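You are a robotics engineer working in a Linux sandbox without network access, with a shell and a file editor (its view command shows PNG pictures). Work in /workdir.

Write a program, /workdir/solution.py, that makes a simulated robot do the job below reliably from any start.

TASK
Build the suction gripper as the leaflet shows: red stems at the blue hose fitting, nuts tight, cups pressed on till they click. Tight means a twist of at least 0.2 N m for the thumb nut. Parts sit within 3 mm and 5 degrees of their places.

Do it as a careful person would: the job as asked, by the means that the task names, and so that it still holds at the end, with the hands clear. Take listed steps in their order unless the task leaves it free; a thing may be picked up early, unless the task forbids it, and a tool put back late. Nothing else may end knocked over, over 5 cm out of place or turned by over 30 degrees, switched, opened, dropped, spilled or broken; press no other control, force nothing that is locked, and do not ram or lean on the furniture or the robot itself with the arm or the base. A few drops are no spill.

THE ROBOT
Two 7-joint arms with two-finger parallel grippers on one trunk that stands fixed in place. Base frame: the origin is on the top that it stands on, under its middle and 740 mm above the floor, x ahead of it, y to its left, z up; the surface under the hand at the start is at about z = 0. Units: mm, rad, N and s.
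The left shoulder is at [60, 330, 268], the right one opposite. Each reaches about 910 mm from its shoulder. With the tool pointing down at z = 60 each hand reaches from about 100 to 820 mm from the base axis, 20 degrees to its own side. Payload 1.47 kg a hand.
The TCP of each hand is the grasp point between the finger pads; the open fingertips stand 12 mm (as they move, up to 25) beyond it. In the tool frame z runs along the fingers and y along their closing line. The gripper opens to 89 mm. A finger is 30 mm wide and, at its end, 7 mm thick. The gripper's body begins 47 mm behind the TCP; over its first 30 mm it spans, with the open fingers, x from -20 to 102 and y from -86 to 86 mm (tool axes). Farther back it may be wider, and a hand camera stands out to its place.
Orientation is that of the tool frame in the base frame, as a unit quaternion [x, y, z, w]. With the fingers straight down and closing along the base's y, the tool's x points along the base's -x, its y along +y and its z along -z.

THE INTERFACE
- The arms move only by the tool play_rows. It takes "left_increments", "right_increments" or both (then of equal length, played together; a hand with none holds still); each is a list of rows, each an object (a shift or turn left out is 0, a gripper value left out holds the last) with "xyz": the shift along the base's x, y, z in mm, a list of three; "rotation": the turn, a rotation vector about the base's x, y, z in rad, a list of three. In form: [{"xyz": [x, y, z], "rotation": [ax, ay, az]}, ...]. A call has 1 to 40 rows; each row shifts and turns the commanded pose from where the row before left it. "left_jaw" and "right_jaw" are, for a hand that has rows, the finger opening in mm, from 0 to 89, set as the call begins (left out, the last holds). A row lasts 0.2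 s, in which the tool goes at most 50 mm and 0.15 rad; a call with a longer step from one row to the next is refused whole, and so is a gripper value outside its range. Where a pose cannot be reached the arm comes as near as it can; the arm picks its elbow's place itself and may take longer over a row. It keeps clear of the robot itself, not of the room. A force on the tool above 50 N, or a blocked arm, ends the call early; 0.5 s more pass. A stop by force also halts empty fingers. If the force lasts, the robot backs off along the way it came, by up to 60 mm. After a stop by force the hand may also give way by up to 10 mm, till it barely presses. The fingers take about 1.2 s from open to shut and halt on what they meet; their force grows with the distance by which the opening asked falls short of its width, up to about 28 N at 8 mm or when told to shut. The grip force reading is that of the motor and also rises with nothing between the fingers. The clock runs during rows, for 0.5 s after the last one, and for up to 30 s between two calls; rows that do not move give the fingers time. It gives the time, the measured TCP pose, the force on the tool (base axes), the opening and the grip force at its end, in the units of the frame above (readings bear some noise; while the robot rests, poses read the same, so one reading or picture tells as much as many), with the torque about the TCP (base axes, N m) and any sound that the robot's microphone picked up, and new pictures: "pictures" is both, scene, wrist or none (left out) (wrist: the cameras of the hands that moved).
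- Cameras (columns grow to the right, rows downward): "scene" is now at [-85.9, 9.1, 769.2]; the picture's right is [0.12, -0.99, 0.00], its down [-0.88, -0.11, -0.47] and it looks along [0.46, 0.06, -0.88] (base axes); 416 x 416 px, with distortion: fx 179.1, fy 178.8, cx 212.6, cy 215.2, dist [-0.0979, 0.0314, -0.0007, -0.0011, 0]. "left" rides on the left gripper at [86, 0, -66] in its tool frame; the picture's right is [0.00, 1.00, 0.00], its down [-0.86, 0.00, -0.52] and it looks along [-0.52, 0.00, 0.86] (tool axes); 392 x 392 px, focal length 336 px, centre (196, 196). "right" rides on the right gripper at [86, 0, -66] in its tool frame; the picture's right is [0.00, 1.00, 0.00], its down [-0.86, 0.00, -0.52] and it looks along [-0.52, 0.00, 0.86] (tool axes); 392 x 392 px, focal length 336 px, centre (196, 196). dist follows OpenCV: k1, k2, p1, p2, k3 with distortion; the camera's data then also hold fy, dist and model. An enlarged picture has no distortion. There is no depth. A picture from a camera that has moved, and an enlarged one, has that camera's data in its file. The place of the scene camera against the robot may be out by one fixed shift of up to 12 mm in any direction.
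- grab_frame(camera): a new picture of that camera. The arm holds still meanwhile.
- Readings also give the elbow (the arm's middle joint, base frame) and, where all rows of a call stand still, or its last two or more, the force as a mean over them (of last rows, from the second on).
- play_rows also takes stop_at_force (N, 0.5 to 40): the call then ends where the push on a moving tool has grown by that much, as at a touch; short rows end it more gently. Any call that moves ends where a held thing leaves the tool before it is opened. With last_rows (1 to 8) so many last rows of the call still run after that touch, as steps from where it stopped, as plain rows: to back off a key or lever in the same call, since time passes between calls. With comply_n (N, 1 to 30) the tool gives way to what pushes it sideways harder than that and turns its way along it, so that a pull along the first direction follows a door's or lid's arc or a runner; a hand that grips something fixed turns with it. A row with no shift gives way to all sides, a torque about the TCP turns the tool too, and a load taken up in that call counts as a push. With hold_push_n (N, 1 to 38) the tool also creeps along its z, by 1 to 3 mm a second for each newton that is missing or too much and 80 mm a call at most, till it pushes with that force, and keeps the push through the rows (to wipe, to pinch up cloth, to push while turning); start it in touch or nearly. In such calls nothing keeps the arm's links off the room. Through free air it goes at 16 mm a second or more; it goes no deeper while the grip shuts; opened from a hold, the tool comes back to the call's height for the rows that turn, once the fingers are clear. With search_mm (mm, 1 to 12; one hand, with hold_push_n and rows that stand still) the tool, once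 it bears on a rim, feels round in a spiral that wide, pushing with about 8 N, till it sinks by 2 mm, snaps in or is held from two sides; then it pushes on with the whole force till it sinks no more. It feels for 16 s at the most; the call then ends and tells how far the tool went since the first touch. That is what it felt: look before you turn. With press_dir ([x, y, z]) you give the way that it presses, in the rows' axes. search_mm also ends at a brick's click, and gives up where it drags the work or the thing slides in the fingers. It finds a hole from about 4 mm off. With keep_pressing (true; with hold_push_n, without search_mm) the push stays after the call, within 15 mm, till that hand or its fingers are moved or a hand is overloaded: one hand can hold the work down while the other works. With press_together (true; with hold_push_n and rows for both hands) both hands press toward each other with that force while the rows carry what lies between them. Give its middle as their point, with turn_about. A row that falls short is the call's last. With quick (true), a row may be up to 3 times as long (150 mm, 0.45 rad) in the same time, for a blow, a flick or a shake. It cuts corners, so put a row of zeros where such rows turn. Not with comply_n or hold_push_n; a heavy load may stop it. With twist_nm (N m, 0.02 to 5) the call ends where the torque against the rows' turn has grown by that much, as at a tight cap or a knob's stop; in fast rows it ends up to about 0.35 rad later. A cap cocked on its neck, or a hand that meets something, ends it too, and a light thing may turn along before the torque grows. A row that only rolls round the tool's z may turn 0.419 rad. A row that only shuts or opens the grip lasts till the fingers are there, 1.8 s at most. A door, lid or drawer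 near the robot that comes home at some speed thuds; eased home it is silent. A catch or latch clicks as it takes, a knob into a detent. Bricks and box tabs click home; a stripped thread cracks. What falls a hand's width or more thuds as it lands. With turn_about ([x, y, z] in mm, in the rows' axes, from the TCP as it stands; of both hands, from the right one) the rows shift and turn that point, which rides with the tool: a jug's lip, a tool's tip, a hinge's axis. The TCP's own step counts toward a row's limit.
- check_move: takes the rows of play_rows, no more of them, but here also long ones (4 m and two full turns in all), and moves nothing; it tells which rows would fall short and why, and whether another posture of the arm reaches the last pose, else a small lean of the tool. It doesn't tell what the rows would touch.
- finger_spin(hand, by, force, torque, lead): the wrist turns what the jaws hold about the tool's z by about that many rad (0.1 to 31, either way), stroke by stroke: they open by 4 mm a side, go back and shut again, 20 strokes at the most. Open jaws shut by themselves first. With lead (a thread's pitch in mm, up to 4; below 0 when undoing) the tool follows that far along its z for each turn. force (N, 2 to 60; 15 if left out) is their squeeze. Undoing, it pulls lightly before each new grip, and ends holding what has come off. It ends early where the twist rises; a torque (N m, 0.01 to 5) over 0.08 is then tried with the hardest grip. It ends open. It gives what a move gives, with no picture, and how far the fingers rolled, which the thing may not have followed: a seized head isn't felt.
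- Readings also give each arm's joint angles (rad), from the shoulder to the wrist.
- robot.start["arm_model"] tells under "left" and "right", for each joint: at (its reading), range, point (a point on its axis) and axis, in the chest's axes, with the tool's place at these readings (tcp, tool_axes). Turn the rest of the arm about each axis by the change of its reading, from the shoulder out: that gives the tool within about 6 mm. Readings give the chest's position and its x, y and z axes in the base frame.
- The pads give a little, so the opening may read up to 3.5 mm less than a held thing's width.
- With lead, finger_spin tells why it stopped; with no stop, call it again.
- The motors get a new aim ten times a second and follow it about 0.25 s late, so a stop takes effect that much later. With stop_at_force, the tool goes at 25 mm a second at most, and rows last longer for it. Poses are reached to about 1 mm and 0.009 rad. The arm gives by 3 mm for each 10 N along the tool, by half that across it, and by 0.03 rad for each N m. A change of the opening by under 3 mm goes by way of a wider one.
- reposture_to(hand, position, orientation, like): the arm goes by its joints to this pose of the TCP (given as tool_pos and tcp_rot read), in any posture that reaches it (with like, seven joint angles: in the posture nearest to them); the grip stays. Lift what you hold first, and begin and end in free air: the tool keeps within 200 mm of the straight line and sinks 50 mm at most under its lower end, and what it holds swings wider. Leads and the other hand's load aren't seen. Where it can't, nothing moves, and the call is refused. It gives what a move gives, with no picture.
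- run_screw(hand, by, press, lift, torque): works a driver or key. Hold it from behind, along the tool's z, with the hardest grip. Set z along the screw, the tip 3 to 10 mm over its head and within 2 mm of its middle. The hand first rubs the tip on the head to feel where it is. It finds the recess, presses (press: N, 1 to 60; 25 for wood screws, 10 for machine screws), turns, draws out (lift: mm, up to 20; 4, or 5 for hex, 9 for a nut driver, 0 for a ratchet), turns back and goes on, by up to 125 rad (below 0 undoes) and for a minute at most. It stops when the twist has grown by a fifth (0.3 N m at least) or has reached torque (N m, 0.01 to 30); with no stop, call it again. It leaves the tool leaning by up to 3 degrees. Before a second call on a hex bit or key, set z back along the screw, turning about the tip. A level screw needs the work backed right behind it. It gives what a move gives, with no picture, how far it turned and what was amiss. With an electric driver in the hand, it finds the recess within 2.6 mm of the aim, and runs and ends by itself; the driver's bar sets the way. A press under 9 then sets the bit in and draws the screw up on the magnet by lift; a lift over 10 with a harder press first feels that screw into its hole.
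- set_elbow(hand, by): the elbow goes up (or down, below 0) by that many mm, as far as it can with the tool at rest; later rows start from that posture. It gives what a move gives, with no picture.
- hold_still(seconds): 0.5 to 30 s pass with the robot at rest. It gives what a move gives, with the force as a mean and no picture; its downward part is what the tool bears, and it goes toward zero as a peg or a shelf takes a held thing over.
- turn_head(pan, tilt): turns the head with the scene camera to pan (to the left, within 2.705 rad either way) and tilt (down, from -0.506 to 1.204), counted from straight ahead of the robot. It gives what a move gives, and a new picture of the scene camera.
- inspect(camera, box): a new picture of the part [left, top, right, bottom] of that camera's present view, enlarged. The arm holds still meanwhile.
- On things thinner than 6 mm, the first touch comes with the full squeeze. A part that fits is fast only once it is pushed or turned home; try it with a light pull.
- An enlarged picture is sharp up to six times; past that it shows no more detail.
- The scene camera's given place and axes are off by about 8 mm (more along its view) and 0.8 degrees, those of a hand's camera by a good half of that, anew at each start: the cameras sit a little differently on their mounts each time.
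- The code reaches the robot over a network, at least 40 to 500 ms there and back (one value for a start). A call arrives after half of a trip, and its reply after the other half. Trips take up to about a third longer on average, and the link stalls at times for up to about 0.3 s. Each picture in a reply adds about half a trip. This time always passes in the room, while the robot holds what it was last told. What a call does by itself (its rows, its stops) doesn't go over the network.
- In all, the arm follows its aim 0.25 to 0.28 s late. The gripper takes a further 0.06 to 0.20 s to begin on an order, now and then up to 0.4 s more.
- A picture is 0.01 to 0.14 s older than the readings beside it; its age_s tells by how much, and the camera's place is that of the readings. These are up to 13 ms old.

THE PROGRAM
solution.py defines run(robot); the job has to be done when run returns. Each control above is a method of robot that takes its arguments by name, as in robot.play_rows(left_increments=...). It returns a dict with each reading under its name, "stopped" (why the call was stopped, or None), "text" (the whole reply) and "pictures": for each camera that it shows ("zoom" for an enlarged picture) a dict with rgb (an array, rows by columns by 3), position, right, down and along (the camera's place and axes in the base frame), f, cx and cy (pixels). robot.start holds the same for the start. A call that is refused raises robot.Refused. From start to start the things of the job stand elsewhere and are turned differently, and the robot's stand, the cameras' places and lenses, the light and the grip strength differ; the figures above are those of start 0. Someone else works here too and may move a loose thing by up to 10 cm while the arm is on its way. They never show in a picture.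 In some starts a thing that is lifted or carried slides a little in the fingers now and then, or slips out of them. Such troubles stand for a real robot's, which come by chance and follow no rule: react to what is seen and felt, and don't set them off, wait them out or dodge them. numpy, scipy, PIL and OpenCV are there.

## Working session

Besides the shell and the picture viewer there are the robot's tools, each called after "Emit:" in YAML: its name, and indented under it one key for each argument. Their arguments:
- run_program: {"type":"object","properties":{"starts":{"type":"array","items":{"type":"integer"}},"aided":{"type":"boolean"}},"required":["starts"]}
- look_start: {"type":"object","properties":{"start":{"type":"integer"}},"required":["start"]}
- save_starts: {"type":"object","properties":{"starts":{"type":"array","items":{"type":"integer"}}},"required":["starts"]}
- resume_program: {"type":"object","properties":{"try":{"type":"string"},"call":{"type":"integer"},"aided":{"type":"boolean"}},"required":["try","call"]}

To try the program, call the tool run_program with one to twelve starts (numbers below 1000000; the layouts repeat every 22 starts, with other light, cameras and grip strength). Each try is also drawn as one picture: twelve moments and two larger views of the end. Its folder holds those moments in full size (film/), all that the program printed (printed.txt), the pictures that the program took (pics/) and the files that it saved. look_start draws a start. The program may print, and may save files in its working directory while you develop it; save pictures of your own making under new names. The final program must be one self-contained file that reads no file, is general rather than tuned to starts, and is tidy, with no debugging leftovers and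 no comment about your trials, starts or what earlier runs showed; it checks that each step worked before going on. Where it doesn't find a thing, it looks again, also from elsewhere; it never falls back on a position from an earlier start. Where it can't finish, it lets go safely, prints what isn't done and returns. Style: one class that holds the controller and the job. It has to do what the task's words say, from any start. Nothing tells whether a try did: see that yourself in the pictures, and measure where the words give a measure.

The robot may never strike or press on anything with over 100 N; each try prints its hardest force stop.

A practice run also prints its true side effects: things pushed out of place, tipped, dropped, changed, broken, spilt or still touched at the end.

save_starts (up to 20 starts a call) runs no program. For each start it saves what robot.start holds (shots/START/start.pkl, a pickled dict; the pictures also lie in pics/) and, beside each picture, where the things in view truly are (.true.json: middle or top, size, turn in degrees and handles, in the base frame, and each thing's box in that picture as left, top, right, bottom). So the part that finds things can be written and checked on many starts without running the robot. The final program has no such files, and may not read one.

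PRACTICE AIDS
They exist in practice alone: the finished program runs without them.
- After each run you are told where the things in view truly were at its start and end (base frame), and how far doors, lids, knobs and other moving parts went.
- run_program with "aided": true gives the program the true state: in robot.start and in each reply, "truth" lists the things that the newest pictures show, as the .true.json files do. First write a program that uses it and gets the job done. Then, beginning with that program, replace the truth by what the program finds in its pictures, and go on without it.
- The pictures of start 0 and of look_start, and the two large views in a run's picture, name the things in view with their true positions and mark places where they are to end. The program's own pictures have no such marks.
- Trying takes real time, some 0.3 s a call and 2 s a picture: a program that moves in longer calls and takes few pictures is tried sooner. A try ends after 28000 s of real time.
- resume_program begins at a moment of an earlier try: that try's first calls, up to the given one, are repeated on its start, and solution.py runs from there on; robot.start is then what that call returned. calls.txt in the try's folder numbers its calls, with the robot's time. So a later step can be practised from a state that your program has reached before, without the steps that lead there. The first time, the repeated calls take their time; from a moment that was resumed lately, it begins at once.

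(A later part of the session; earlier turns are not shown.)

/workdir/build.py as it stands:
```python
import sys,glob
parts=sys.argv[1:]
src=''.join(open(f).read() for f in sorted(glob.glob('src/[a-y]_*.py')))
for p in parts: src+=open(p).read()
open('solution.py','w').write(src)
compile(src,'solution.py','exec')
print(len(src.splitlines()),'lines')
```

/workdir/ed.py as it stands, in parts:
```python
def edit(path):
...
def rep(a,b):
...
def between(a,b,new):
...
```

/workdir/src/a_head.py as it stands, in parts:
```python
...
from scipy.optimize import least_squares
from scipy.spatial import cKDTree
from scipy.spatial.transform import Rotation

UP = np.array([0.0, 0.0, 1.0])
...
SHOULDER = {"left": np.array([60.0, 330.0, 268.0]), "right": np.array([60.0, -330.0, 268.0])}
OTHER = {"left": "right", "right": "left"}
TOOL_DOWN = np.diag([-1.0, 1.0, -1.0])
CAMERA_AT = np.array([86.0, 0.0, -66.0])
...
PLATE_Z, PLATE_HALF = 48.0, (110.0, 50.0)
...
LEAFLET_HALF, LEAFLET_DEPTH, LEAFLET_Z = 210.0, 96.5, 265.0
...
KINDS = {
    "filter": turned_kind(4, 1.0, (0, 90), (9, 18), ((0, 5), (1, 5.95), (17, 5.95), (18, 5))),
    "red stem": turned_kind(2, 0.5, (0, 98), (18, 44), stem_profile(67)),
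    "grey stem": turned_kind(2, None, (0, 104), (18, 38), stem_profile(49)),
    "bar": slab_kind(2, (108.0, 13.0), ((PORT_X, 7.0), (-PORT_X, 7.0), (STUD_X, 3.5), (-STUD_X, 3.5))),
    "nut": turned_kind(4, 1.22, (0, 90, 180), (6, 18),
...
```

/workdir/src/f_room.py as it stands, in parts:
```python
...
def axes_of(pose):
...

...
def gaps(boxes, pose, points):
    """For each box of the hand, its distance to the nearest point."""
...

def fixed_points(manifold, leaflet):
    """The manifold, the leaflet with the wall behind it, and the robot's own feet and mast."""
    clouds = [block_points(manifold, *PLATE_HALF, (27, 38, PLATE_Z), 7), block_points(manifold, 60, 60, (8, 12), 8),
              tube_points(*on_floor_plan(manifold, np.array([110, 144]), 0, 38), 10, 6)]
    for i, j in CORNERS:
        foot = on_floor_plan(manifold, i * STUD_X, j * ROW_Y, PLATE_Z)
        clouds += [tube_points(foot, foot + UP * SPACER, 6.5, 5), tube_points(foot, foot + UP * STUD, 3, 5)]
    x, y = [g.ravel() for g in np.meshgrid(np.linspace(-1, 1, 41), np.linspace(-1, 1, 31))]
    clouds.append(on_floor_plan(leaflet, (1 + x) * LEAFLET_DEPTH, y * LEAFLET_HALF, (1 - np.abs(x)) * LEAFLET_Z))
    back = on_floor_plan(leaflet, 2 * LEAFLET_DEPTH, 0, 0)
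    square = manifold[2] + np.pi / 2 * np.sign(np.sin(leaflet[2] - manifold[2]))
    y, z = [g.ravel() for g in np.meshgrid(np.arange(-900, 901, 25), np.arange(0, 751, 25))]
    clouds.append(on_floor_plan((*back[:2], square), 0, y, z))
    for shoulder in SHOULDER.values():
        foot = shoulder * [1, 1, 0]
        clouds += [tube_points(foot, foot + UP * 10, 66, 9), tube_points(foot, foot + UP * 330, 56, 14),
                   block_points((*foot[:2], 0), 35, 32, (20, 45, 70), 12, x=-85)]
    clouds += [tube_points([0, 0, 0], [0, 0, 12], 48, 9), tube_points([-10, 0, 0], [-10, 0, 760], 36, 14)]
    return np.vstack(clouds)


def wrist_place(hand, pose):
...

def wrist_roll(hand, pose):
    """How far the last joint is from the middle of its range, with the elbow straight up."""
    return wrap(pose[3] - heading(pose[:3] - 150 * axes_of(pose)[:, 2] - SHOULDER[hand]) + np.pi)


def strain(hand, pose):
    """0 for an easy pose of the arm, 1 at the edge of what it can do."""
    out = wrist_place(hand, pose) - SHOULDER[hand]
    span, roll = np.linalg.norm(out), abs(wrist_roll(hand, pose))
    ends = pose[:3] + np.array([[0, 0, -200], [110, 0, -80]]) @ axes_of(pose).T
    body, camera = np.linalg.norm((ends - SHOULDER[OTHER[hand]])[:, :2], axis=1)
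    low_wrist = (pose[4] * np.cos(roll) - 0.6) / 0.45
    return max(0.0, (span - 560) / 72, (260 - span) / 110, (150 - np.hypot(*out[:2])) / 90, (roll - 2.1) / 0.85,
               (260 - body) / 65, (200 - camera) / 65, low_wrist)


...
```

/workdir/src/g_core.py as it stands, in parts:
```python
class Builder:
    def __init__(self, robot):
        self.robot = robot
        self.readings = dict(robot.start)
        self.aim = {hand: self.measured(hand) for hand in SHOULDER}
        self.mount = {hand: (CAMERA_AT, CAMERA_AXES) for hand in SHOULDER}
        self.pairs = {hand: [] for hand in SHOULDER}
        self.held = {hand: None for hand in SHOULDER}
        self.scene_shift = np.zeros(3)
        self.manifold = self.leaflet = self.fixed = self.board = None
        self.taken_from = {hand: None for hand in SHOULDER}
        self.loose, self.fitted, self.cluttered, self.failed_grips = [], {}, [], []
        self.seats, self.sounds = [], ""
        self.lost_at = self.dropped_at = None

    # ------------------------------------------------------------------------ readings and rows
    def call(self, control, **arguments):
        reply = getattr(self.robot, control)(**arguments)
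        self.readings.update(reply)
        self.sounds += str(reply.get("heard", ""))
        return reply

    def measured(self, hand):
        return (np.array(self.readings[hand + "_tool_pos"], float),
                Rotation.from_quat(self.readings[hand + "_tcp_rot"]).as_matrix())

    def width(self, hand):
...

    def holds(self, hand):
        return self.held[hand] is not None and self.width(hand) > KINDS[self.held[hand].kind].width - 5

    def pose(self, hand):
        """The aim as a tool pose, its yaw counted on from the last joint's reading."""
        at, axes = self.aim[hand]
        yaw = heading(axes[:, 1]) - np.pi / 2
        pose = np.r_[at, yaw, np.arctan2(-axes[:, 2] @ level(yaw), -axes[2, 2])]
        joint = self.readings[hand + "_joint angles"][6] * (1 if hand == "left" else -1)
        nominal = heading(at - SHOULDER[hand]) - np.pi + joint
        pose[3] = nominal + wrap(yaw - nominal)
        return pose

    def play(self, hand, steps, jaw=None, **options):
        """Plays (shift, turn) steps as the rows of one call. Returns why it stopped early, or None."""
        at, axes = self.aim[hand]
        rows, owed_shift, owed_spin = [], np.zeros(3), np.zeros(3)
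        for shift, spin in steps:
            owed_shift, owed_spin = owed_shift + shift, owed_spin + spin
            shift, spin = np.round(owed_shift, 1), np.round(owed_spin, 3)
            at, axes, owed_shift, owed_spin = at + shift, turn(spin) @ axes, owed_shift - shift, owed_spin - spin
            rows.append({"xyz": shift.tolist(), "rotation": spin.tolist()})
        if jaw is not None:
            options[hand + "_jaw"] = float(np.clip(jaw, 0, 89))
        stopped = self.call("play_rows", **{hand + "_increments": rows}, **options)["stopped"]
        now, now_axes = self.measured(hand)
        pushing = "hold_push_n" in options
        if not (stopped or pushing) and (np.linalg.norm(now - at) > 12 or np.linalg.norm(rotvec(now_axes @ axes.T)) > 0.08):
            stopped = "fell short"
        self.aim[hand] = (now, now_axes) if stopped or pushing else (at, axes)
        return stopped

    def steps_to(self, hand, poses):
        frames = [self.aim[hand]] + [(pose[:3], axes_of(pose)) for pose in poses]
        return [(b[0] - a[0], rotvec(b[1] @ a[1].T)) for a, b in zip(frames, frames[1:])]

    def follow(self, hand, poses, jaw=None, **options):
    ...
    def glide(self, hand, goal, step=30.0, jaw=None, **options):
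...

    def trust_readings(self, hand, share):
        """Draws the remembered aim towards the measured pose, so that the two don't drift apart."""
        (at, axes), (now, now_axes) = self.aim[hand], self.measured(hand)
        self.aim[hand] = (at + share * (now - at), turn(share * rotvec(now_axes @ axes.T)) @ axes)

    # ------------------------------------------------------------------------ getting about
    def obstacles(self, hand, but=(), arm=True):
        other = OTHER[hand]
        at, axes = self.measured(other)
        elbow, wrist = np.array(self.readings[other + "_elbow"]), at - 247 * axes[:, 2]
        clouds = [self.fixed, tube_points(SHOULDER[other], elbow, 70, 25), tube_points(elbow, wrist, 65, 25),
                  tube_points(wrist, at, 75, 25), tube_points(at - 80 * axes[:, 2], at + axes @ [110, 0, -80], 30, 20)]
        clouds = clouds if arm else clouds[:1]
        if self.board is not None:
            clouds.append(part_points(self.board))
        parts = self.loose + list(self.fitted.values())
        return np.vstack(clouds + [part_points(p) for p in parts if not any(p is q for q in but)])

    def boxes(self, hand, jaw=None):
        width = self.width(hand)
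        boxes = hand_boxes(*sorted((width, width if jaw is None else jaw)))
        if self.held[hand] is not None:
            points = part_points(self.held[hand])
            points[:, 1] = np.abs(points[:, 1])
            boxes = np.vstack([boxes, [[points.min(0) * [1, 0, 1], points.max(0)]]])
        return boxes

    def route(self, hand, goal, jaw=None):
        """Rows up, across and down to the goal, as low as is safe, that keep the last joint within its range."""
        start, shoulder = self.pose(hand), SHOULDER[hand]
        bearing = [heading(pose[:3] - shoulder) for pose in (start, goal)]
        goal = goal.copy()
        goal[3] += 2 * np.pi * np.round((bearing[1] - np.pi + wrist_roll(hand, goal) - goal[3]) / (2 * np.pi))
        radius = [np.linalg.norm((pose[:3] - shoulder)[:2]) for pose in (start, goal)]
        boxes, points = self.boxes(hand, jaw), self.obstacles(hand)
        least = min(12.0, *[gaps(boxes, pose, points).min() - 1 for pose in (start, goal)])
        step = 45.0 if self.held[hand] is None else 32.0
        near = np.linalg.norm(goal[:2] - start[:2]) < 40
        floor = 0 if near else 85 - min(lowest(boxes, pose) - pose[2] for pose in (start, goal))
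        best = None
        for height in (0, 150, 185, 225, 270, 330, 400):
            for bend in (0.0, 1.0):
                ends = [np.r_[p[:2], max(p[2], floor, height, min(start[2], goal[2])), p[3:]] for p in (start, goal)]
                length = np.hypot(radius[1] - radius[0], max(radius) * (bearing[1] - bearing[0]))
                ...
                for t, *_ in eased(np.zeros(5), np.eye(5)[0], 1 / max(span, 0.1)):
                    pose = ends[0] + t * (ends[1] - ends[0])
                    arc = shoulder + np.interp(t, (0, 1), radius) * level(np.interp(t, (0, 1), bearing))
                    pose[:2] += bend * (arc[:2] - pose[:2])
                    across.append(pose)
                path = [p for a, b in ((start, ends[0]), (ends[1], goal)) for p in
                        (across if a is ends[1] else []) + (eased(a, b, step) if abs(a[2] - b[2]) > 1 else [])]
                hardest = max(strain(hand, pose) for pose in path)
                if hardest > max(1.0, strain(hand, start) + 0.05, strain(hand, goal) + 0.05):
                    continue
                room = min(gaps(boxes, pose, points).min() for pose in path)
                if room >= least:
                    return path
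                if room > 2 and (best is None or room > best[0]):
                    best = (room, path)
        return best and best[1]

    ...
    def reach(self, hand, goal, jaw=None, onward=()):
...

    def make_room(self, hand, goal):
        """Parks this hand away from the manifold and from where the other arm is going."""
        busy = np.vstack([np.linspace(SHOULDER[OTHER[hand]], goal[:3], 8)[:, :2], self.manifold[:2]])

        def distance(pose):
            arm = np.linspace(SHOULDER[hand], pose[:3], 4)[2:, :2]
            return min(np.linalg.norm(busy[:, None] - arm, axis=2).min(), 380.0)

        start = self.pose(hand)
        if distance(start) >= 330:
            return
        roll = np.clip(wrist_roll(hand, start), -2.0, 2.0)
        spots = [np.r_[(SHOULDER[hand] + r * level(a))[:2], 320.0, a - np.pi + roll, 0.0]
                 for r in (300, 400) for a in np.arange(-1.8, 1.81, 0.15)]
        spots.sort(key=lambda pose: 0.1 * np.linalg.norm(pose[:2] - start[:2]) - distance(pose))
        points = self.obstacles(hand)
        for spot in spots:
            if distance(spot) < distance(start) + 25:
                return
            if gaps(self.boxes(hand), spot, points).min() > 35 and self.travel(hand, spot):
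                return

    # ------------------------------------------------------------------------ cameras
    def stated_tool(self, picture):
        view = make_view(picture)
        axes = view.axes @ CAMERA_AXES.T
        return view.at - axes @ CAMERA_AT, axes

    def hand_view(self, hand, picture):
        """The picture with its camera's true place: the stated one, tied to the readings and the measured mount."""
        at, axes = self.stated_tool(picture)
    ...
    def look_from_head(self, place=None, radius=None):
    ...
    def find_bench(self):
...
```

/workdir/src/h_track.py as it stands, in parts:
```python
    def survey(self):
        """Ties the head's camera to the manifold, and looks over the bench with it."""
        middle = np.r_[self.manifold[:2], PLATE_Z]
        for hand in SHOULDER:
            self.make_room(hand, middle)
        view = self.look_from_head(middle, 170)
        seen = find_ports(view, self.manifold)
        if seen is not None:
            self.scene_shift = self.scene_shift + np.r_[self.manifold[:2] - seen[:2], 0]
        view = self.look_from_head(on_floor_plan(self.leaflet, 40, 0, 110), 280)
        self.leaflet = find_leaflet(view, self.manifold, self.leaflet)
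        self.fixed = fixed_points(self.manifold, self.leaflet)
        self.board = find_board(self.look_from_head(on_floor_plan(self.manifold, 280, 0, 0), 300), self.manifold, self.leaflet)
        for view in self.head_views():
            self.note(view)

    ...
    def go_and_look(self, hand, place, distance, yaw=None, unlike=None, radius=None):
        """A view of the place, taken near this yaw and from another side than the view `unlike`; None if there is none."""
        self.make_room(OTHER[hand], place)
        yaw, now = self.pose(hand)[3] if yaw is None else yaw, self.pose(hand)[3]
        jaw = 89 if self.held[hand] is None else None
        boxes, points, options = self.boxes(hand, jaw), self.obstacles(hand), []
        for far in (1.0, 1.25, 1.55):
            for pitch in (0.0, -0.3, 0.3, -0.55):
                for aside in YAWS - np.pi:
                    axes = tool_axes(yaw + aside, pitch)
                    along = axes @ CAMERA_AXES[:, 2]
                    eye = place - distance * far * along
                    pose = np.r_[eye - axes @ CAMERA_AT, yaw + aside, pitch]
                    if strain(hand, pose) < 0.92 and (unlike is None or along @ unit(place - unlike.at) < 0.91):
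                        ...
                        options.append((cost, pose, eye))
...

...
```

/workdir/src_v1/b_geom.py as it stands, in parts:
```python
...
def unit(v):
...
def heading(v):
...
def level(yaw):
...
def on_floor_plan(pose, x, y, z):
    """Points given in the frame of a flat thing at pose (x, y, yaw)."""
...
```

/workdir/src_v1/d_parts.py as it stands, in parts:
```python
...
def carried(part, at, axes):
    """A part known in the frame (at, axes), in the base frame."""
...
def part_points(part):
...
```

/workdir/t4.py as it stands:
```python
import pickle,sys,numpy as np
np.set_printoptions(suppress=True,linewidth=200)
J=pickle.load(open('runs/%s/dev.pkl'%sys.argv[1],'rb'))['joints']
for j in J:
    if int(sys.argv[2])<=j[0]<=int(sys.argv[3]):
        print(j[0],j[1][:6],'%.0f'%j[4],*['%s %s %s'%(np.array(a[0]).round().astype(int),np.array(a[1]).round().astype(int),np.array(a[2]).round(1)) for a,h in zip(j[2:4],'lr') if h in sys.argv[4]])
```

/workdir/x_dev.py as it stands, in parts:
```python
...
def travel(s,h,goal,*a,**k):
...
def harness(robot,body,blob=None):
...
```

View /workdir/runs/016_start3/film.png

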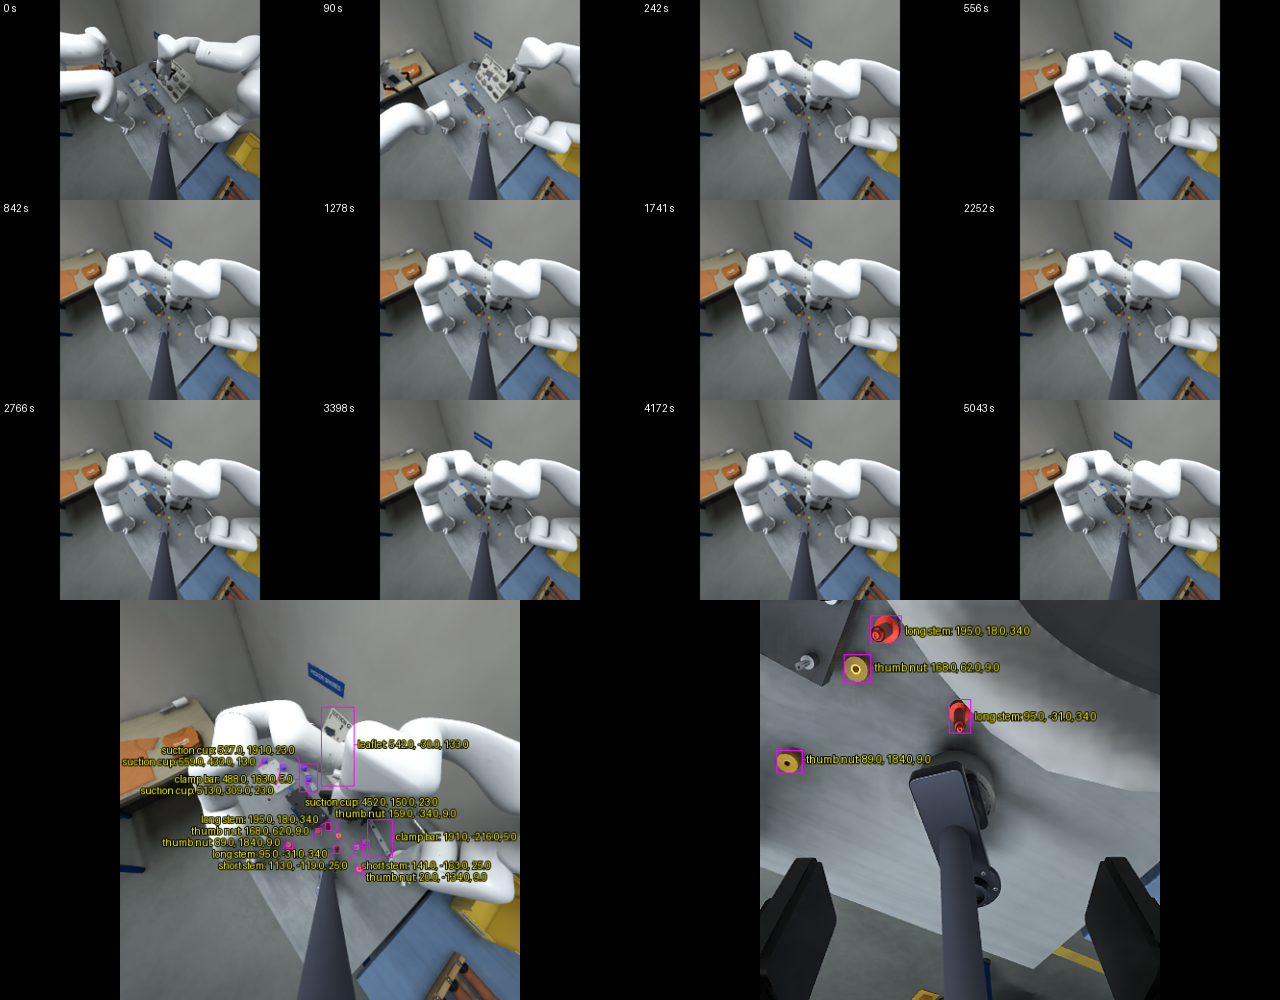

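```bash
cd /workdir && python t4.py 016_start3 90 116 lr | cut -c1-220
```

```text
90 play_r 143 [414 217  58] [158 326 547] [-0.2  0.2  0.5  2.4 -0.   0.9  0.3] [ 308 -158  319] [ -10 -439  533] [ 0.9 -0.6 -0.2  2.3 -0.1  1.4  1.7]
92 play_r 145 [406 212  41] [166 326 544] [-0.2  0.2  0.5  2.4 -0.   0.8  0.3] [ 308 -158  319] [ -11 -442  537] [ 0.9 -0.6 -0.2  2.3 -0.1  1.4  1.7]
93 play_r 146 [403 215  31] [171 326 548] [-0.2  0.2  0.5  2.4 -0.   0.8  0.3] [ 308 -158  319] [ -11 -442  537] [ 0.9 -0.6 -0.2  2.3 -0.1  1.4  1.7]
94 play_r 147 [402 215  31] [171 326 548] [-0.2  0.2  0.5  2.4 -0.   0.8  0.3] [ 308 -158  319] [ -11 -442  537] [ 0.9 -0.6 -0.2  2.3 -0.1  1.4  1.7]
95 play_r 148 [403 214  37] [168 324 547] [-0.2  0.2  0.5  2.4 -0.   0.8  0.3] [ 308 -158  319] [ -11 -442  537] [ 0.9 -0.6 -0.2  2.3 -0.1  1.4  1.7]
96 play_r 150 [413 213  69] [147 323 551] [-0.2  0.1  0.5  2.4  0.   0.9  0.3] [ 308 -158  319] [ -11 -442  537] [ 0.9 -0.6 -0.2  2.3 -0.1  1.4  1.7]
99 play_r 156 [423  93 157] [ 94 299 561] [-0.1 -0.   0.6  2.3  0.   0.9  1.1] [ 308 -158  319] [ -11 -442  537] [ 0.9 -0.6 -0.2  2.3 -0.1  1.4  1.7]
102 play_r 160 [423  93 157] [ 94 299 561] [-0.1 -0.   0.6  2.3  0.   0.9  1.1] [124 -38 321] [  16 -452  536] [ 1.3 -0.6  0.1  2.3  0.   1.4  1.6]
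104 play_r 163 [316 -35 136] [132 288 555] [0.  0.1 0.8 2.2 0.2 0.9 1.2] [125 -38 321] [  16 -452  536] [ 1.3 -0.6  0.1  2.3  0.   1.4  1.6]
107 play_r 171 [240 -89  59] [330 275 378] [ 0.   1.2  1.4  2.  -1.   1.5  0.8] [125 -38 321] [  16 -452  536] [ 1.3 -0.6  0.1  2.3  0.   1.4  1.6]
108 set_el 173 [240 -89  60] [142 198 521] [ 0.9  0.4  0.2  2.  -0.1  1.   0.2] [125 -38 321] [  16 -452  536] [ 1.3 -0.6  0.1  2.3  0.   1.4  1.6]
110 play_r 175 [239 -88  38] [151 187 513] [ 0.9  0.4  0.2  2.  -0.1  0.9  0.2] [125 -38 321] [  16 -452  536] [ 1.3 -0.6  0.1  2.3  0.   1.4  1.6]
111 play_r 178 [240 -89  31] [156 183 512] [ 0.9  0.4  0.2  2.  -0.1  0.9  0.2] [125 -38 321] [  16 -452  536] [ 1.3 -0.6  0.1  2.3  0.   1.4  1.6]
112 play_r 179 [240 -89  31] [156 183 512] [ 0.9  0.4  0.2  2.  -0.1  0.9  0.2] [125 -38 321] [  16 -452  536] [ 1.3 -0.6  0.1  2.3  0.   1.4  1.6]
113 play_r 180 [241 -90  43] [150 186 515] [ 0.9  0.4  0.2  2.  -0.1  0.9  0.2] [125 -38 321] [  16 -452  536] [ 1.3 -0.6  0.1  2.3  0.   1.4  1.6]
114 play_r 182 [242 -94  92] [140 204 524] [ 0.9  0.3  0.2  2.  -0.1  1.1  0.2] [125 -38 321] [  16 -452  536] [ 1.3 -0.6  0.1  2.3  0.   1.4  1.6]
```

```bash
cd /workdir && python stats.py 015 | cut -c1-330; for f in runs/01[56]*/log.txt; do echo $f $(grep -c "take -> True" $f) $(grep -c "thud" $f); done
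```

```text
015_start0 2137.3 slide@403 bar [-1.11 -0.29  0.98  0.  ]; put_in!@433 bar; slide@536 nut [-0.3  -0.13 -0.02 -0.06]
015_start1 293.8 
015_start2 640.8 bring!@148 filter; install!@160 filter; bring!@181 filter; install!@193 filter; examine!@306 red stem
015_start3 596.7 slide@95 filter [-1.21 -0.05  0.96  0.05]; leant@366 grey stem; leant@368 grey stem; leant@370 grey stem; leant@372 grey stem; leant@374 grey stem; leant@380 grey stem; leant@385 grey stem
015_start4 425.4 bring!@232 filter; install!@244 filter; examine!@303 red stem
015_start5 409.7 
015_start6 1671.2 slide@531 nut [-1.45  0.08  1.11 -0.04]; examine!@599 cup
015_start7 336.1 take!@169 filter; take!@220 filter; take!@221 filter; take!@222 filter; take!@223 filter; take!@224 filter; take!@225 filter; take!@226 filter; take!@227 filter; take!@228 filter; take!@229 filter; take!@230 filter; take!@231 filter
015_start8 2046.6 tighten!@636 nut; install!@640 nut
015_start9 407.8 
015_start10 1943.4 take!@82 filter; tighten!@524 nut; install!@528 nut
015_start11 380.4 take!@107 filter; bring!@182 filter; install!@194 filter
runs/015_start0/log.txt 20 0
runs/015_start1/log.txt 5 0
runs/015_start10/log.txt 20 0
runs/015_start11/log.txt 7 0
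runs/015_start2/log.txt 11 0
runs/015_start3/log.txt 9 0
runs/015_start4/log.txt 8 0
runs/015_start5/log.txt 5 0
runs/015_start6/log.txt 21 0
runs/015_start7/log.txt 4 0
runs/015_start8/log.txt 24 0
runs/015_start9/log.txt 5 0
runs/016_start3/log.txt 1 0
runs/016_start5/log.txt 44 3
runs/016_start7/log.txt 22 0
runs/016_start9/log.txt 23 0
```

```bash
cd /workdir && cat > x_p.py <<'E'
def run(robot):
    def body(b):
        b.find_bench()
        def chk(h,poses):
            rows=[{"xyz": s.tolist(), "rotation": w.tolist()} for s,w in b.steps_to(h,poses)]
            t=b.robot.r.check_move(**{h+'_increments':rows})
            return t[t.find('('):][:110] if 'fall short' in t else 'ok'
        def P(x,y,z,h,roll): return np.r_[x,y,z,heading(np.array([x,y])-SHOULDER[h][:2])-np.pi+roll,0]
        print(b.reach('left',P(300,200,150,'left',0),35))
        for z in (105,140):
            for roll in (0,1.5,-1.5,2.8,-2.8):
                st=b.pose('left'); mid=P(300,200,z,'left',roll)
                path=list(np.linspace(st,mid,6)[1:])+[P(*(SHOULDER['left'][:2]+r*level(-.53)[:2]),z,'left',roll) for r in range(240,119,-10)]
                print('left z',z,'roll',roll,'(row 6 = r240, 11 = r190)',chk('left',path))
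        print(b.glide('left',P(221.5,235,125,'left',0),20),b.measured('left')[0],b.readings['left_joint angles'],b.readings['left_elbow'])
        print(b.glide('left',P(221.5,235,108,'left',0),10),b.measured('left')[0],b.readings['left_joint angles'],b.readings['left_elbow'])
        for a in (2.7,-2.7,-2.7,2.7):
            print('roll',a,b.play('left',[(np.zeros(3),UP*a/7)]*7),b.measured('left')[0],b.readings['left_joint angles'],b.readings['left_elbow'],b.readings['t'])
        b.glide('left',P(221.5,235,140,'left',0),20);b.glide('left',P(300,200,170,'left',0),20)
        print(b.travel('left',P(100,660,320,'left',0)),b.readings['left_elbow'])
        print(b.travel('right',P(300,150,150,'right',0),35))
        for z in (105,):
            for roll in (0,.7,1.5,2.2,2.8,-.7,-1.5,-2.2,-2.8):
                st=b.pose('right'); mid=P(300,150,z,'right',roll)
                path=list(np.linspace(st,mid,6)[1:])+[P(*(SHOULDER['left'][:2]+r*level(-.53)[:2]),z,'right',roll) for r in range(240,119,-10)]
                print('right z',z,'roll',roll,chk('right',path))
    harness(robot,body)
E
python build.py x_dev.py x_p.py
```

```text
1936 lines
```

Emit:
run_program:
  starts: [5]

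```text
start 5: the program ran to its end; ended at 57 s after 40 calls; force stops 0; side effects: none; picture: runs/017_start5/film.png
truly, at the start (base frame, mm): dust filter middle [419.0, 359.0, 9.0], turned 12.0 degrees; long stem middle [283.0, -68.0, 34.0], turned -116.0 degrees; long stem middle [172.0, -4.0, 34.0], turned 174.0 degrees; short stem middle [294.0, -146.0, 25.0], turned 148.0 degrees; short stem middle [154.0, -222.0, 25.0], turned 171.0 degrees; clamp bar middle [356.0, 416.0, 5.0], turned -92.0 degrees; clamp bar middle [337.0, -299.0, 5.0], turned 98.0 degrees; thumb nut middle [112.0, 26.0, 9.0], turned 169.0 degrees; thumb nut middle [281.0, 4.0, 9.0], turned 105.0 degrees; suction cup middle [334.0, 473.0, 13.0], turned -114.0 degrees; thumb nut middle [65.0, -137.0, 9.0], turned 111.0 degrees; suction cup middle [407.0, 398.0, 13.0], turned 179.0 degrees; thumb nut middle [197.0, -298.0, 9.0], turned -116.0 degrees; suction cup middle [388.0, 276.0, 13.0], turned -30.0 degrees; leaflet middle [548.0, 103.0, 133.0], turned -88.0 degrees; parts board middle [236.0, 412.0, 9.0], turned -91.0 degrees
truly, at the end (base frame, mm): dust filter middle [419.0, 359.0, 9.0], turned 12.0 degrees; long stem middle [283.0, -68.0, 34.0], turned -116.0 degrees; long stem middle [172.0, -4.0, 34.0], turned 174.0 degrees; short stem middle [294.0, -146.0, 25.0], turned 148.0 degrees; short stem middle [154.0, -222.0, 25.0], turned 171.0 degrees; clamp bar middle [356.0, 416.0, 5.0], turned -92.0 degrees; clamp bar middle [337.0, -299.0, 5.0], turned 98.0 degrees; thumb nut middle [112.0, 26.0, 9.0], turned 169.0 degrees; thumb nut middle [281.0, 4.0, 9.0], turned 105.0 degrees; suction cup middle [334.0, 473.0, 13.0], turned -114.0 degrees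; thumb nut middle [65.0, -137.0, 9.0], turned 111.0 degrees; suction cup middle [407.0, 398.0, 13.0], turned 179.0 degrees; thumb nut middle [197.0, -298.0, 9.0], turned -116.0 degrees; suction cup middle [388.0, 276.0, 13.0], turned -30.0 degrees; leaflet middle [548.0, 103.0, 133.0], turned -88.0 degrees; parts board middle [236.0, 412.0, 9.0], turned -91.0 degrees
True
left z 105 roll 0 (row 6 = r240, 11 = r190) ok
left z 105 roll 1.5 (row 6 = r240, 11 = r190) ok
left z 105 roll -1.5 (row 6 = r240, 11 = r190) ok
left z 105 roll 2.8 (row 6 = r240, 11 = r190) ok
left z 105 roll -2.8 (row 6 = r240, 11 = r190) ok
left z 140 roll 0 (row 6 = r240, 11 = r190) ok
left z 140 roll 1.5 (row 6 = r240, 11 = r190) ok
left z 140 roll -1.5 (row 6 = r240, 11 = r190) ok
left z 140 roll 2.8 (row 6 = r240, 11 = r190) ok
left z 140 roll -2.8 (row 6 = r240, 11 = r190) ok
None [221.8 234.7 126.1] [0.515, -1.052, 0.024, 3.093, 0.021, 1.103, -0.01] [-140.5, 440.1, 457.9]
None [221.9 234.8 108.6] [0.515, -1.005, 0.026, 3.129, 0.023, 1.023, -0.01] [-132.0, 438.6, 468.1]
roll 2.7 None [222.1 234.9 108.4] [0.117, -1.103, 0.55, 3.107, 0.539, 1.133, 2.307] [-181.7, 330.2, 438.6] 23.9
roll -2.7 None [222.2 234.8 109.1] [0.581, -1.014, -0.068, 3.129, -0.07, 1.025, 0.047] [-121.6, 452.5, 465.4] 26.4
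roll -2.7 None [221.9 233.9 108.5] [1.047, -1.162, -0.661, 3.096, -0.653, 1.194, -2.218] [-40.4, 564.7, 422.3] 28.8
roll 2.7 None [221.6 234.4 108.6] [0.571, -1.012, -0.04, 3.131, -0.049, 1.025, 0.051] [-125.4, 452.6, 466.2] 31.2
True [-11.3, 248.3, 546.3]
True
right z 105 roll 0 ok
right z 105 roll 0.7 ok
right z 105 roll 1.5 ok
right z 105 roll 2.2 ok
right z 105 roll 2.8 ok
right z 105 roll -0.7 ok
right z 105 roll -1.5 ok
right z 105 roll -2.2 ok
right z 105 roll -2.8 ok
fitted 0 real 67
```

```bash
cd /workdir && cat > x_p.py <<'E'
def run(robot):
    def body(b):
        b.find_bench()
        def chk(h,poses):
            rows=[{"xyz": s.tolist(), "rotation": w.tolist()} for s,w in b.steps_to(h,poses)]
            t=b.robot.r.check_move(**{h+'_increments':rows})
            return type(t).__name__,t['text'][:170]
        def P(x,y,z,h,roll): return np.r_[x,y,z,heading(np.array([x,y])-SHOULDER[h][:2])-np.pi+roll,0]
        print(b.reach('left',P(300,200,150,'left',0),35))
        for z in (105,140,35):
            for roll in (0,2.5):
                st=b.pose('left'); mid=P(300,200,z,'left',roll)
                path=list(np.linspace(st,mid,6)[1:])+[P(*(SHOULDER['left'][:2]+r*level(-.53)[:2]),z,'left',roll) for r in range(240,89,-10)]
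                print('left z',z,'roll',roll,'(row 6 = r240, 11 = r190)',chk('left',path))
        print(b.travel('left',P(100,660,320,'left',0)),b.readings['left_elbow'])
        print(b.travel('right',P(300,150,150,'right',0),35))
        for z in (105,):
            for roll in (0,1.5,2.8,-.7,-1.5,-2.2,-2.8):
                st=b.pose('right'); mid=P(300,150,z,'right',roll)
                path=list(np.linspace(st,mid,6)[1:])+[P(*(SHOULDER['left'][:2]+r*level(-.53)[:2]),z,'right',roll) for r in range(240,89,-10)]
                print('right z',z,'roll',roll,chk('right',path))
    harness(robot,body)
E
python build.py x_dev.py x_p.py
```

```text
1931 lines
```

Emit:
run_program:
  starts: [5]

```text
start 5: the program ran to its end; ended at 34 s after 26 calls; force stops 0; side effects: none; picture: runs/018_start5/film.png
truly, at the start (base frame, mm): dust filter middle [419.0, 359.0, 9.0], turned 12.0 degrees; long stem middle [283.0, -68.0, 34.0], turned -116.0 degrees; long stem middle [172.0, -4.0, 34.0], turned 174.0 degrees; short stem middle [294.0, -146.0, 25.0], turned 148.0 degrees; short stem middle [154.0, -222.0, 25.0], turned 171.0 degrees; clamp bar middle [356.0, 416.0, 5.0], turned -92.0 degrees; clamp bar middle [337.0, -299.0, 5.0], turned 98.0 degrees; thumb nut middle [112.0, 26.0, 9.0], turned 169.0 degrees; thumb nut middle [281.0, 4.0, 9.0], turned 105.0 degrees; suction cup middle [334.0, 473.0, 13.0], turned -114.0 degrees; thumb nut middle [65.0, -137.0, 9.0], turned 111.0 degrees; suction cup middle [407.0, 398.0, 13.0], turned 179.0 degrees; thumb nut middle [197.0, -298.0, 9.0], turned -116.0 degrees; suction cup middle [388.0, 276.0, 13.0], turned -30.0 degrees; leaflet middle [548.0, 103.0, 133.0], turned -88.0 degrees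; parts board middle [236.0, 412.0, 9.0], turned -91.0 degrees
truly, at the end (base frame, mm): dust filter middle [419.0, 359.0, 9.0], turned 12.0 degrees; long stem middle [283.0, -68.0, 34.0], turned -116.0 degrees; long stem middle [172.0, -4.0, 34.0], turned 174.0 degrees; short stem middle [294.0, -146.0, 25.0], turned 148.0 degrees; short stem middle [154.0, -222.0, 25.0], turned 171.0 degrees; clamp bar middle [356.0, 416.0, 5.0], turned -92.0 degrees; clamp bar middle [337.0, -299.0, 5.0], turned 98.0 degrees; thumb nut middle [112.0, 26.0, 9.0], turned 169.0 degrees; thumb nut middle [281.0, 4.0, 9.0], turned 105.0 degrees; suction cup middle [334.0, 473.0, 13.0], turned -114.0 degrees; thumb nut middle [65.0, -137.0, 9.0], turned 111.0 degrees; suction cup middle [407.0, 398.0, 13.0], turned 179.0 degrees; thumb nut middle [197.0, -298.0, 9.0], turned -116.0 degrees; suction cup middle [388.0, 276.0, 13.0], turned -30.0 degrees; leaflet middle [548.0, 103.0, 133.0], turned -88.0 degrees; parts board middle [236.0, 412.0, 9.0], turned -91.0 degrees
w 15: joint 4, 7 at its end (1 is at the shoulder); short by 8.0 mm and 0.0 rad; no clear posture reaches th')
left z 140 roll 0 (row 6 = r240, 11 = r190) ('dict', "left hand would fall short: row 18, 19, 20, 21 (row 18: the arm would meet the robot's body; short by 9.0 mm and 0.0 rad; no clear posture reaches the last pose from here")
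left z 140 roll 2.5 (row 6 = r240, 11 = r190) ('dict', "left hand would fall short: row 17, 18, 19, 20, 21 (row 17: the arm would meet the robot's body; short by 4.0 mm and 0.0 rad; no clear posture reaches the last pose from ")
left z 35 roll 0 (row 6 = r240, 11 = r190) ('dict', 'left hand would fall short: row 13, 14, 15, 16, 17, 18, 19, 20, 21 (row 13: joint 4 at its end (1 is at the shoulder); short by 9.0 mm and 0.0 rad; no clear posture reach')
left z 35 roll 2.5 (row 6 = r240, 11 = r190) ('dict', "left hand would fall short: row 11, 12, 13, 14, 15, 16, 17, 18, 19, 20, 21 (row 11: the arm would meet the robot's body; short by 4.0 mm and 0.0 rad; no clear posture rea")
True [-12.3, 244.2, 548.6]
True
right z 105 roll 0 ('dict', 'right hand would fall short: row 12, 13, 14, 15, 16, 17, 18, 19, 20, 21 (row 12: the arm would meet the other arm; short by 11.0 mm and 0.017 rad; no clear posture reache')
right z 105 roll 1.5 ('dict', 'right hand would fall short: row 13, 14, 15, 16, 17, 18, 19, 20, 21 (row 13: the arm would meet the other arm; short by 7.0 mm and 0.017 rad; no clear posture reaches the')
right z 105 roll 2.8 ('dict', 'right hand would fall short: row 13, 14, 15, 16, 17, 18, 19, 20, 21 (row 13: the arm would meet the other arm; short by 12.0 mm and 0.017 rad; no clear posture reaches th')
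right z 105 roll -0.7 ('dict', 'right hand would fall short: row 12, 13, 14, 15, 16, 17, 18, 19, 20, 21 (row 12: the arm would meet the other arm; short by 6.0 mm and 0.017 rad; no clear posture reaches')
right z 105 roll -1.5 ('dict', 'right hand would fall short: row 13, 14, 15, 16, 17, 18, 19, 20, 21 (row 13: the arm would meet the other arm; short by 8.0 mm and 0.017 rad; no clear posture reaches the')
right z 105 roll -2.2 ('dict', 'right hand would fall short: row 13, 14, 15, 16, 17, 18, 19, 20, 21 (row 13: the arm would meet the other arm; short by 8.0 mm and 0.017 rad; no clear posture reaches the')
right z 105 roll -2.8 ('dict', 'right hand would fall short: row 13, 14, 15, 16, 17, 18, 19, 20, 21 (row 13: the arm would meet the other arm; short by 9.0 mm and 0.017 rad; no clear posture reaches the')
fitted 0 real 27
```

```bash
cd /workdir && cp -r src src_v2 && cat > e1.py <<'E'
exec(open('ed.py').read())
edit('src/a_head.py')
rep('from scipy.spatial import cKDTree\n','from scipy.spatial import cKDTree\nfrom scipy.spatial.distance import cdist\n')
rep('TOOL_DOWN =','UPPER_ARM, FOREARM = 297.7, 351.2\nTIME_ALLOWED = 6000.0\nTOOL_DOWN =')

edit('src/f_room.py')
between('def fixed_points','    clouds = [block','''def wall_behind(leaflet, manifold):
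    """Pose of the wall that the leaflet leans on; its x points into the wall."""
    back = on_floor_plan(leaflet, 2 * LEAFLET_DEPTH, 0, 0)
    return np.r_[back[:2], manifold[2] + np.pi / 2 * np.sign(np.sin(leaflet[2] - manifold[2]))]


def fixed_points(manifold, leaflet):
    """The manifold, the leaflet with the wall behind it, and the robot's own feet and mast."""
''')
between('    back = on_floor_plan(leaflet, 2 * LEAFLET_DEPTH, 0, 0)\n    square','    for shoulder','''    y, z = [g.ravel() for g in np.meshgrid(np.arange(-900, 901, 25), np.arange(0, 751, 25))]
    clouds.append(on_floor_plan(wall_behind(leaflet, manifold), 0, y, z))
''')
rep('def wrist_roll(','''def limbs(hand, pose, elbow=None):
    """Points along an arm, four each for the upper arm, forearm, wrist, hand and camera. By default the elbow is up."""
    shoulder, wrist = SHOULDER[hand], wrist_place(hand, pose)
    if elbow is None:
        span, out = np.linalg.norm(wrist - shoulder), unit(wrist - shoulder)
        along = np.clip((UPPER_ARM ** 2 - FOREARM ** 2 + span ** 2) / (2 * span), -UPPER_ARM, UPPER_ARM)
        elbow = shoulder + along * out + np.sqrt(UPPER_ARM ** 2 - along ** 2) * unit(UP - out[2] * out)
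    joints = np.array([shoulder, elbow, wrist, *pose[:3] + [[0, 0, -247], [0, 0, -30], [70, 0, -80]] @ axes_of(pose).T])
    return np.linspace(joints[:-1], joints[1:], 5, axis=1)[:, 1:].reshape(-1, 3)


def wrist_roll(''')
rep('(260 - span) / 110, (150 - np.hypot(*out[:2])) / 90','(260 - span) / 130, (150 - np.hypot(*out[:2])) / 90')

edit('src/g_core.py')
between('        self.loose, self.fitted','    def measured','''        self.loose, self.fitted, self.cluttered, self.failed_grips = [], {}, [], []
        self.seats, self.sounds, self.balks = [], "", Counter()
        self.lost_at, self.strays, self.deadline = None, [], self.readings["t"] + TIME_ALLOWED

    # ------------------------------------------------------------------------ readings and rows
    def call(self, control, **arguments):
        if self.readings["t"] > self.deadline:
            self.deadline = self.readings["t"] + 200
            raise RuntimeError("the job takes too long")
        reply = getattr(self.robot, control)(**arguments)
        self.readings.update(reply)
        self.sounds += str(reply.get("heard", ""))
        return reply

''')
between('    def holds(','    def pose(','')
rep('''        """Plays (shift, turn) steps as the rows of one call. Returns why it stopped early, or None."""
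''','''        """Plays (shift, turn) steps as the rows of one call. Returns why it stopped early, or None.

        Raises InterruptedError if the held part has slipped out of the fingers.
        """
''')
rep('''        self.aim[hand] = (now, now_axes) if stopped or pushing else (at, axes)
''','''        self.aim[hand] = (now, now_axes) if stopped or pushing else (at, axes)
        held = self.held[hand]
        if held is not None and self.width(hand) < KINDS[held.kind].width - 5:
            self.held[hand] = None
            self.strays.append(carried(held, now, now_axes))
            raise InterruptedError(f"a {held.kind} slipped out")
''')
rep('''    def trust_readings(''','''    def roll(self, hand, by, jaw, step=0.41, **options):
        """Sets the fingers, and then rolls the hand about its own axis; `by` counts anticlockwise from above."""
        count, axis = int(abs(by) / step) + 2, -self.aim[hand][1][:, 2]
        shares = np.r_[0, 0.5, np.ones(count - 2), 0.5] / (count - 1)
        return self.play(hand, [(np.zeros(3), share * by * axis) for share in shares], jaw, **options)

    def trust_readings(''')
between('    def obstacles(','    def boxes(','''    def obstacles(self, but=()):
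        parts = [*self.loose, *self.fitted.values(), *filter(None, [self.board])]
        return np.vstack([self.fixed] + [part_points(part) for part in parts if not any(part is other for other in but)])

    def arm(self, hand):
        return limbs(hand, self.pose(hand), np.array(self.readings[hand + "_elbow"]))

    def elbow_room(self, hand, poses):
        """What the arm has to spare in these poses, from the other arm and from the wall."""
        arms, wall = np.array([limbs(hand, pose) for pose in poses]), wall_behind(self.leaflet, self.manifold)
        before_wall = (np.r_[wall[:2], 0] - arms[:, :12]) @ level(wall[2])
        return min(cdist(arms.reshape(-1, 3), self.arm(OTHER[hand])).min() - 180, before_wall.min() - 80)

''')
rep('''        boxes, points = self.boxes(hand, jaw), self.obstacles(hand)
        least =''','''        boxes, points = self.boxes(hand, jaw), self.obstacles()
        spare = min(0.0, self.elbow_room(hand, [start]) - 15)
        if self.elbow_room(hand, [goal]) < spare:
            return None
        least =''')
rep('''                if hardest > max(1.0, strain(hand, start) + 0.05, strain(hand, goal) + 0.05):
                    continue
''','''                if hardest > max(0.95, strain(hand, start), strain(hand, goal)) + 0.05 or self.elbow_room(hand, path) < spare:
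                    continue
''')
between('    def make_room(','    # ------------------------------------------------------------------------ cameras','''    def make_room(self, hand, goal=None):
        """Parks this hand away from the manifold, and from the other arm on its way to `goal`."""
        other, start = OTHER[hand], self.pose(hand)
        way = () if goal is None else np.linspace(self.pose(other), goal, 4)[1:]
        busy = np.vstack([on_floor_plan(self.manifold, 0, 0, np.array([150, 300, 450])), *(limbs(other, pose) for pose in way)])

        def crowding(pose):
            return np.linalg.norm(np.maximum(320 - cdist(limbs(hand, pose), busy).min(1), 0))

        now, roll = crowding(start), np.clip(wrist_roll(hand, start), -2.0, 2.0)
        if now < 70:
            return
        spots = [np.r_[(SHOULDER[hand] + r * level(a))[:2], z, a - np.pi + roll, 0.0]
                 for r, z in ((300, 320), (400, 320), (500, 350)) for a in np.arange(-1.8, 1.81, 0.15)]
        spots = sorted((spot for spot in spots if crowding(spot) < now - 65 and self.elbow_room(hand, [spot]) > 0),
                       key=lambda spot: crowding(spot) + 0.15 * np.linalg.norm(spot[:3] - start[:3]))
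        boxes, points = self.boxes(hand), self.obstacles()
        for spot in islice((spot for spot in spots if gaps(boxes, spot, points).min() > 35), 20):
            if self.travel(hand, spot):
                return

    def stand_clear(self):
        for hand in SHOULDER:
            self.make_room(hand)

''')

edit('src/h_track.py')
rep('''        middle = np.r_[self.manifold[:2], PLATE_Z]
        for hand in SHOULDER:
            self.make_room(hand, middle)
        view = self.look_from_head(middle, 170)''','''        self.stand_clear()
        view = self.look_from_head(np.r_[self.manifold[:2], PLATE_Z], 170)''')
rep('''        self.make_room(OTHER[hand], place)
        yaw, now''','''        yaw, now''')
rep('self.boxes(hand, jaw), self.obstacles(hand), []','self.boxes(hand, jaw), self.obstacles(), []')
rep('''                for hand in SHOULDER:
                    self.make_room(hand, np.r_[self.manifold[:2], PLATE_Z])
''','''                self.stand_clear()
''')
E
python e1.py; grep -n "holds\|dropped_at\|arm=False\|obstacles(" src/*.py
```

```text
src/g_core.py:120:    def obstacles(self, but=()):
src/g_core.py:149:        boxes, points = self.boxes(hand, jaw), self.obstacles()
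src/g_core.py:229:        boxes, points = self.boxes(hand), self.obstacles()
src/h_track.py:66:        boxes, points, options = self.boxes(hand, jaw), self.obstacles(), []
src/i_handle.py:19:        points, seatable = self.obstacles("left", [part, *but], arm=False), {}
src/i_handle.py:43:        """From just before the part, grips it and lifts it. Returns whether the hand holds it."""
src/i_handle.py:79:        if self.holds(hand):
src/i_handle.py:91:            self.held[hand], self.dropped_at = None, self.measured(hand)[0] + self.measured(hand)[1] @ held.at
src/i_handle.py:103:        points = self.obstacles(hand, but, arm=False)
src/i_handle.py:132:            if self.holds(hand) and (bare is None or np.linalg.norm(bare - place) > 1):
src/i_handle.py:138:            if self.holds(hand) and self.reach(hand, pose + [0, 0, 30, 0, 0], onward=[pose]) and self.check_held(hand):
src/i_handle.py:175:        Returns the hand that holds it, or None if something fell on the way.
src/i_handle.py:183:            if self.dropped_at is not None:
src/j_job.py:5:        width, points = KINDS[held.kind].width, self.obstacles(hand, arm=False)
src/j_job.py:29:            if pose is None or not self.holds(hand):
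src/j_job.py:51:            if now < rest + 1.2 or now > before - 1 or not self.holds(hand):
src/j_job.py:63:        elif feel and self.holds(hand):
src/j_job.py:67:        home = self.holds(hand) and -3 < self.above_seat(hand, seat) - rest < 1.5 + FREE_FALL * (seat.kind == "filter")
src/j_job.py:126:        self.dropped_at = seat.at
src/j_job.py:160:            if self.dropped_at is not None:
src/j_job.py:161:                self.lost_at, self.dropped_at = self.dropped_at, None
src/j_job.py:167:            if self.holds(hand):
```

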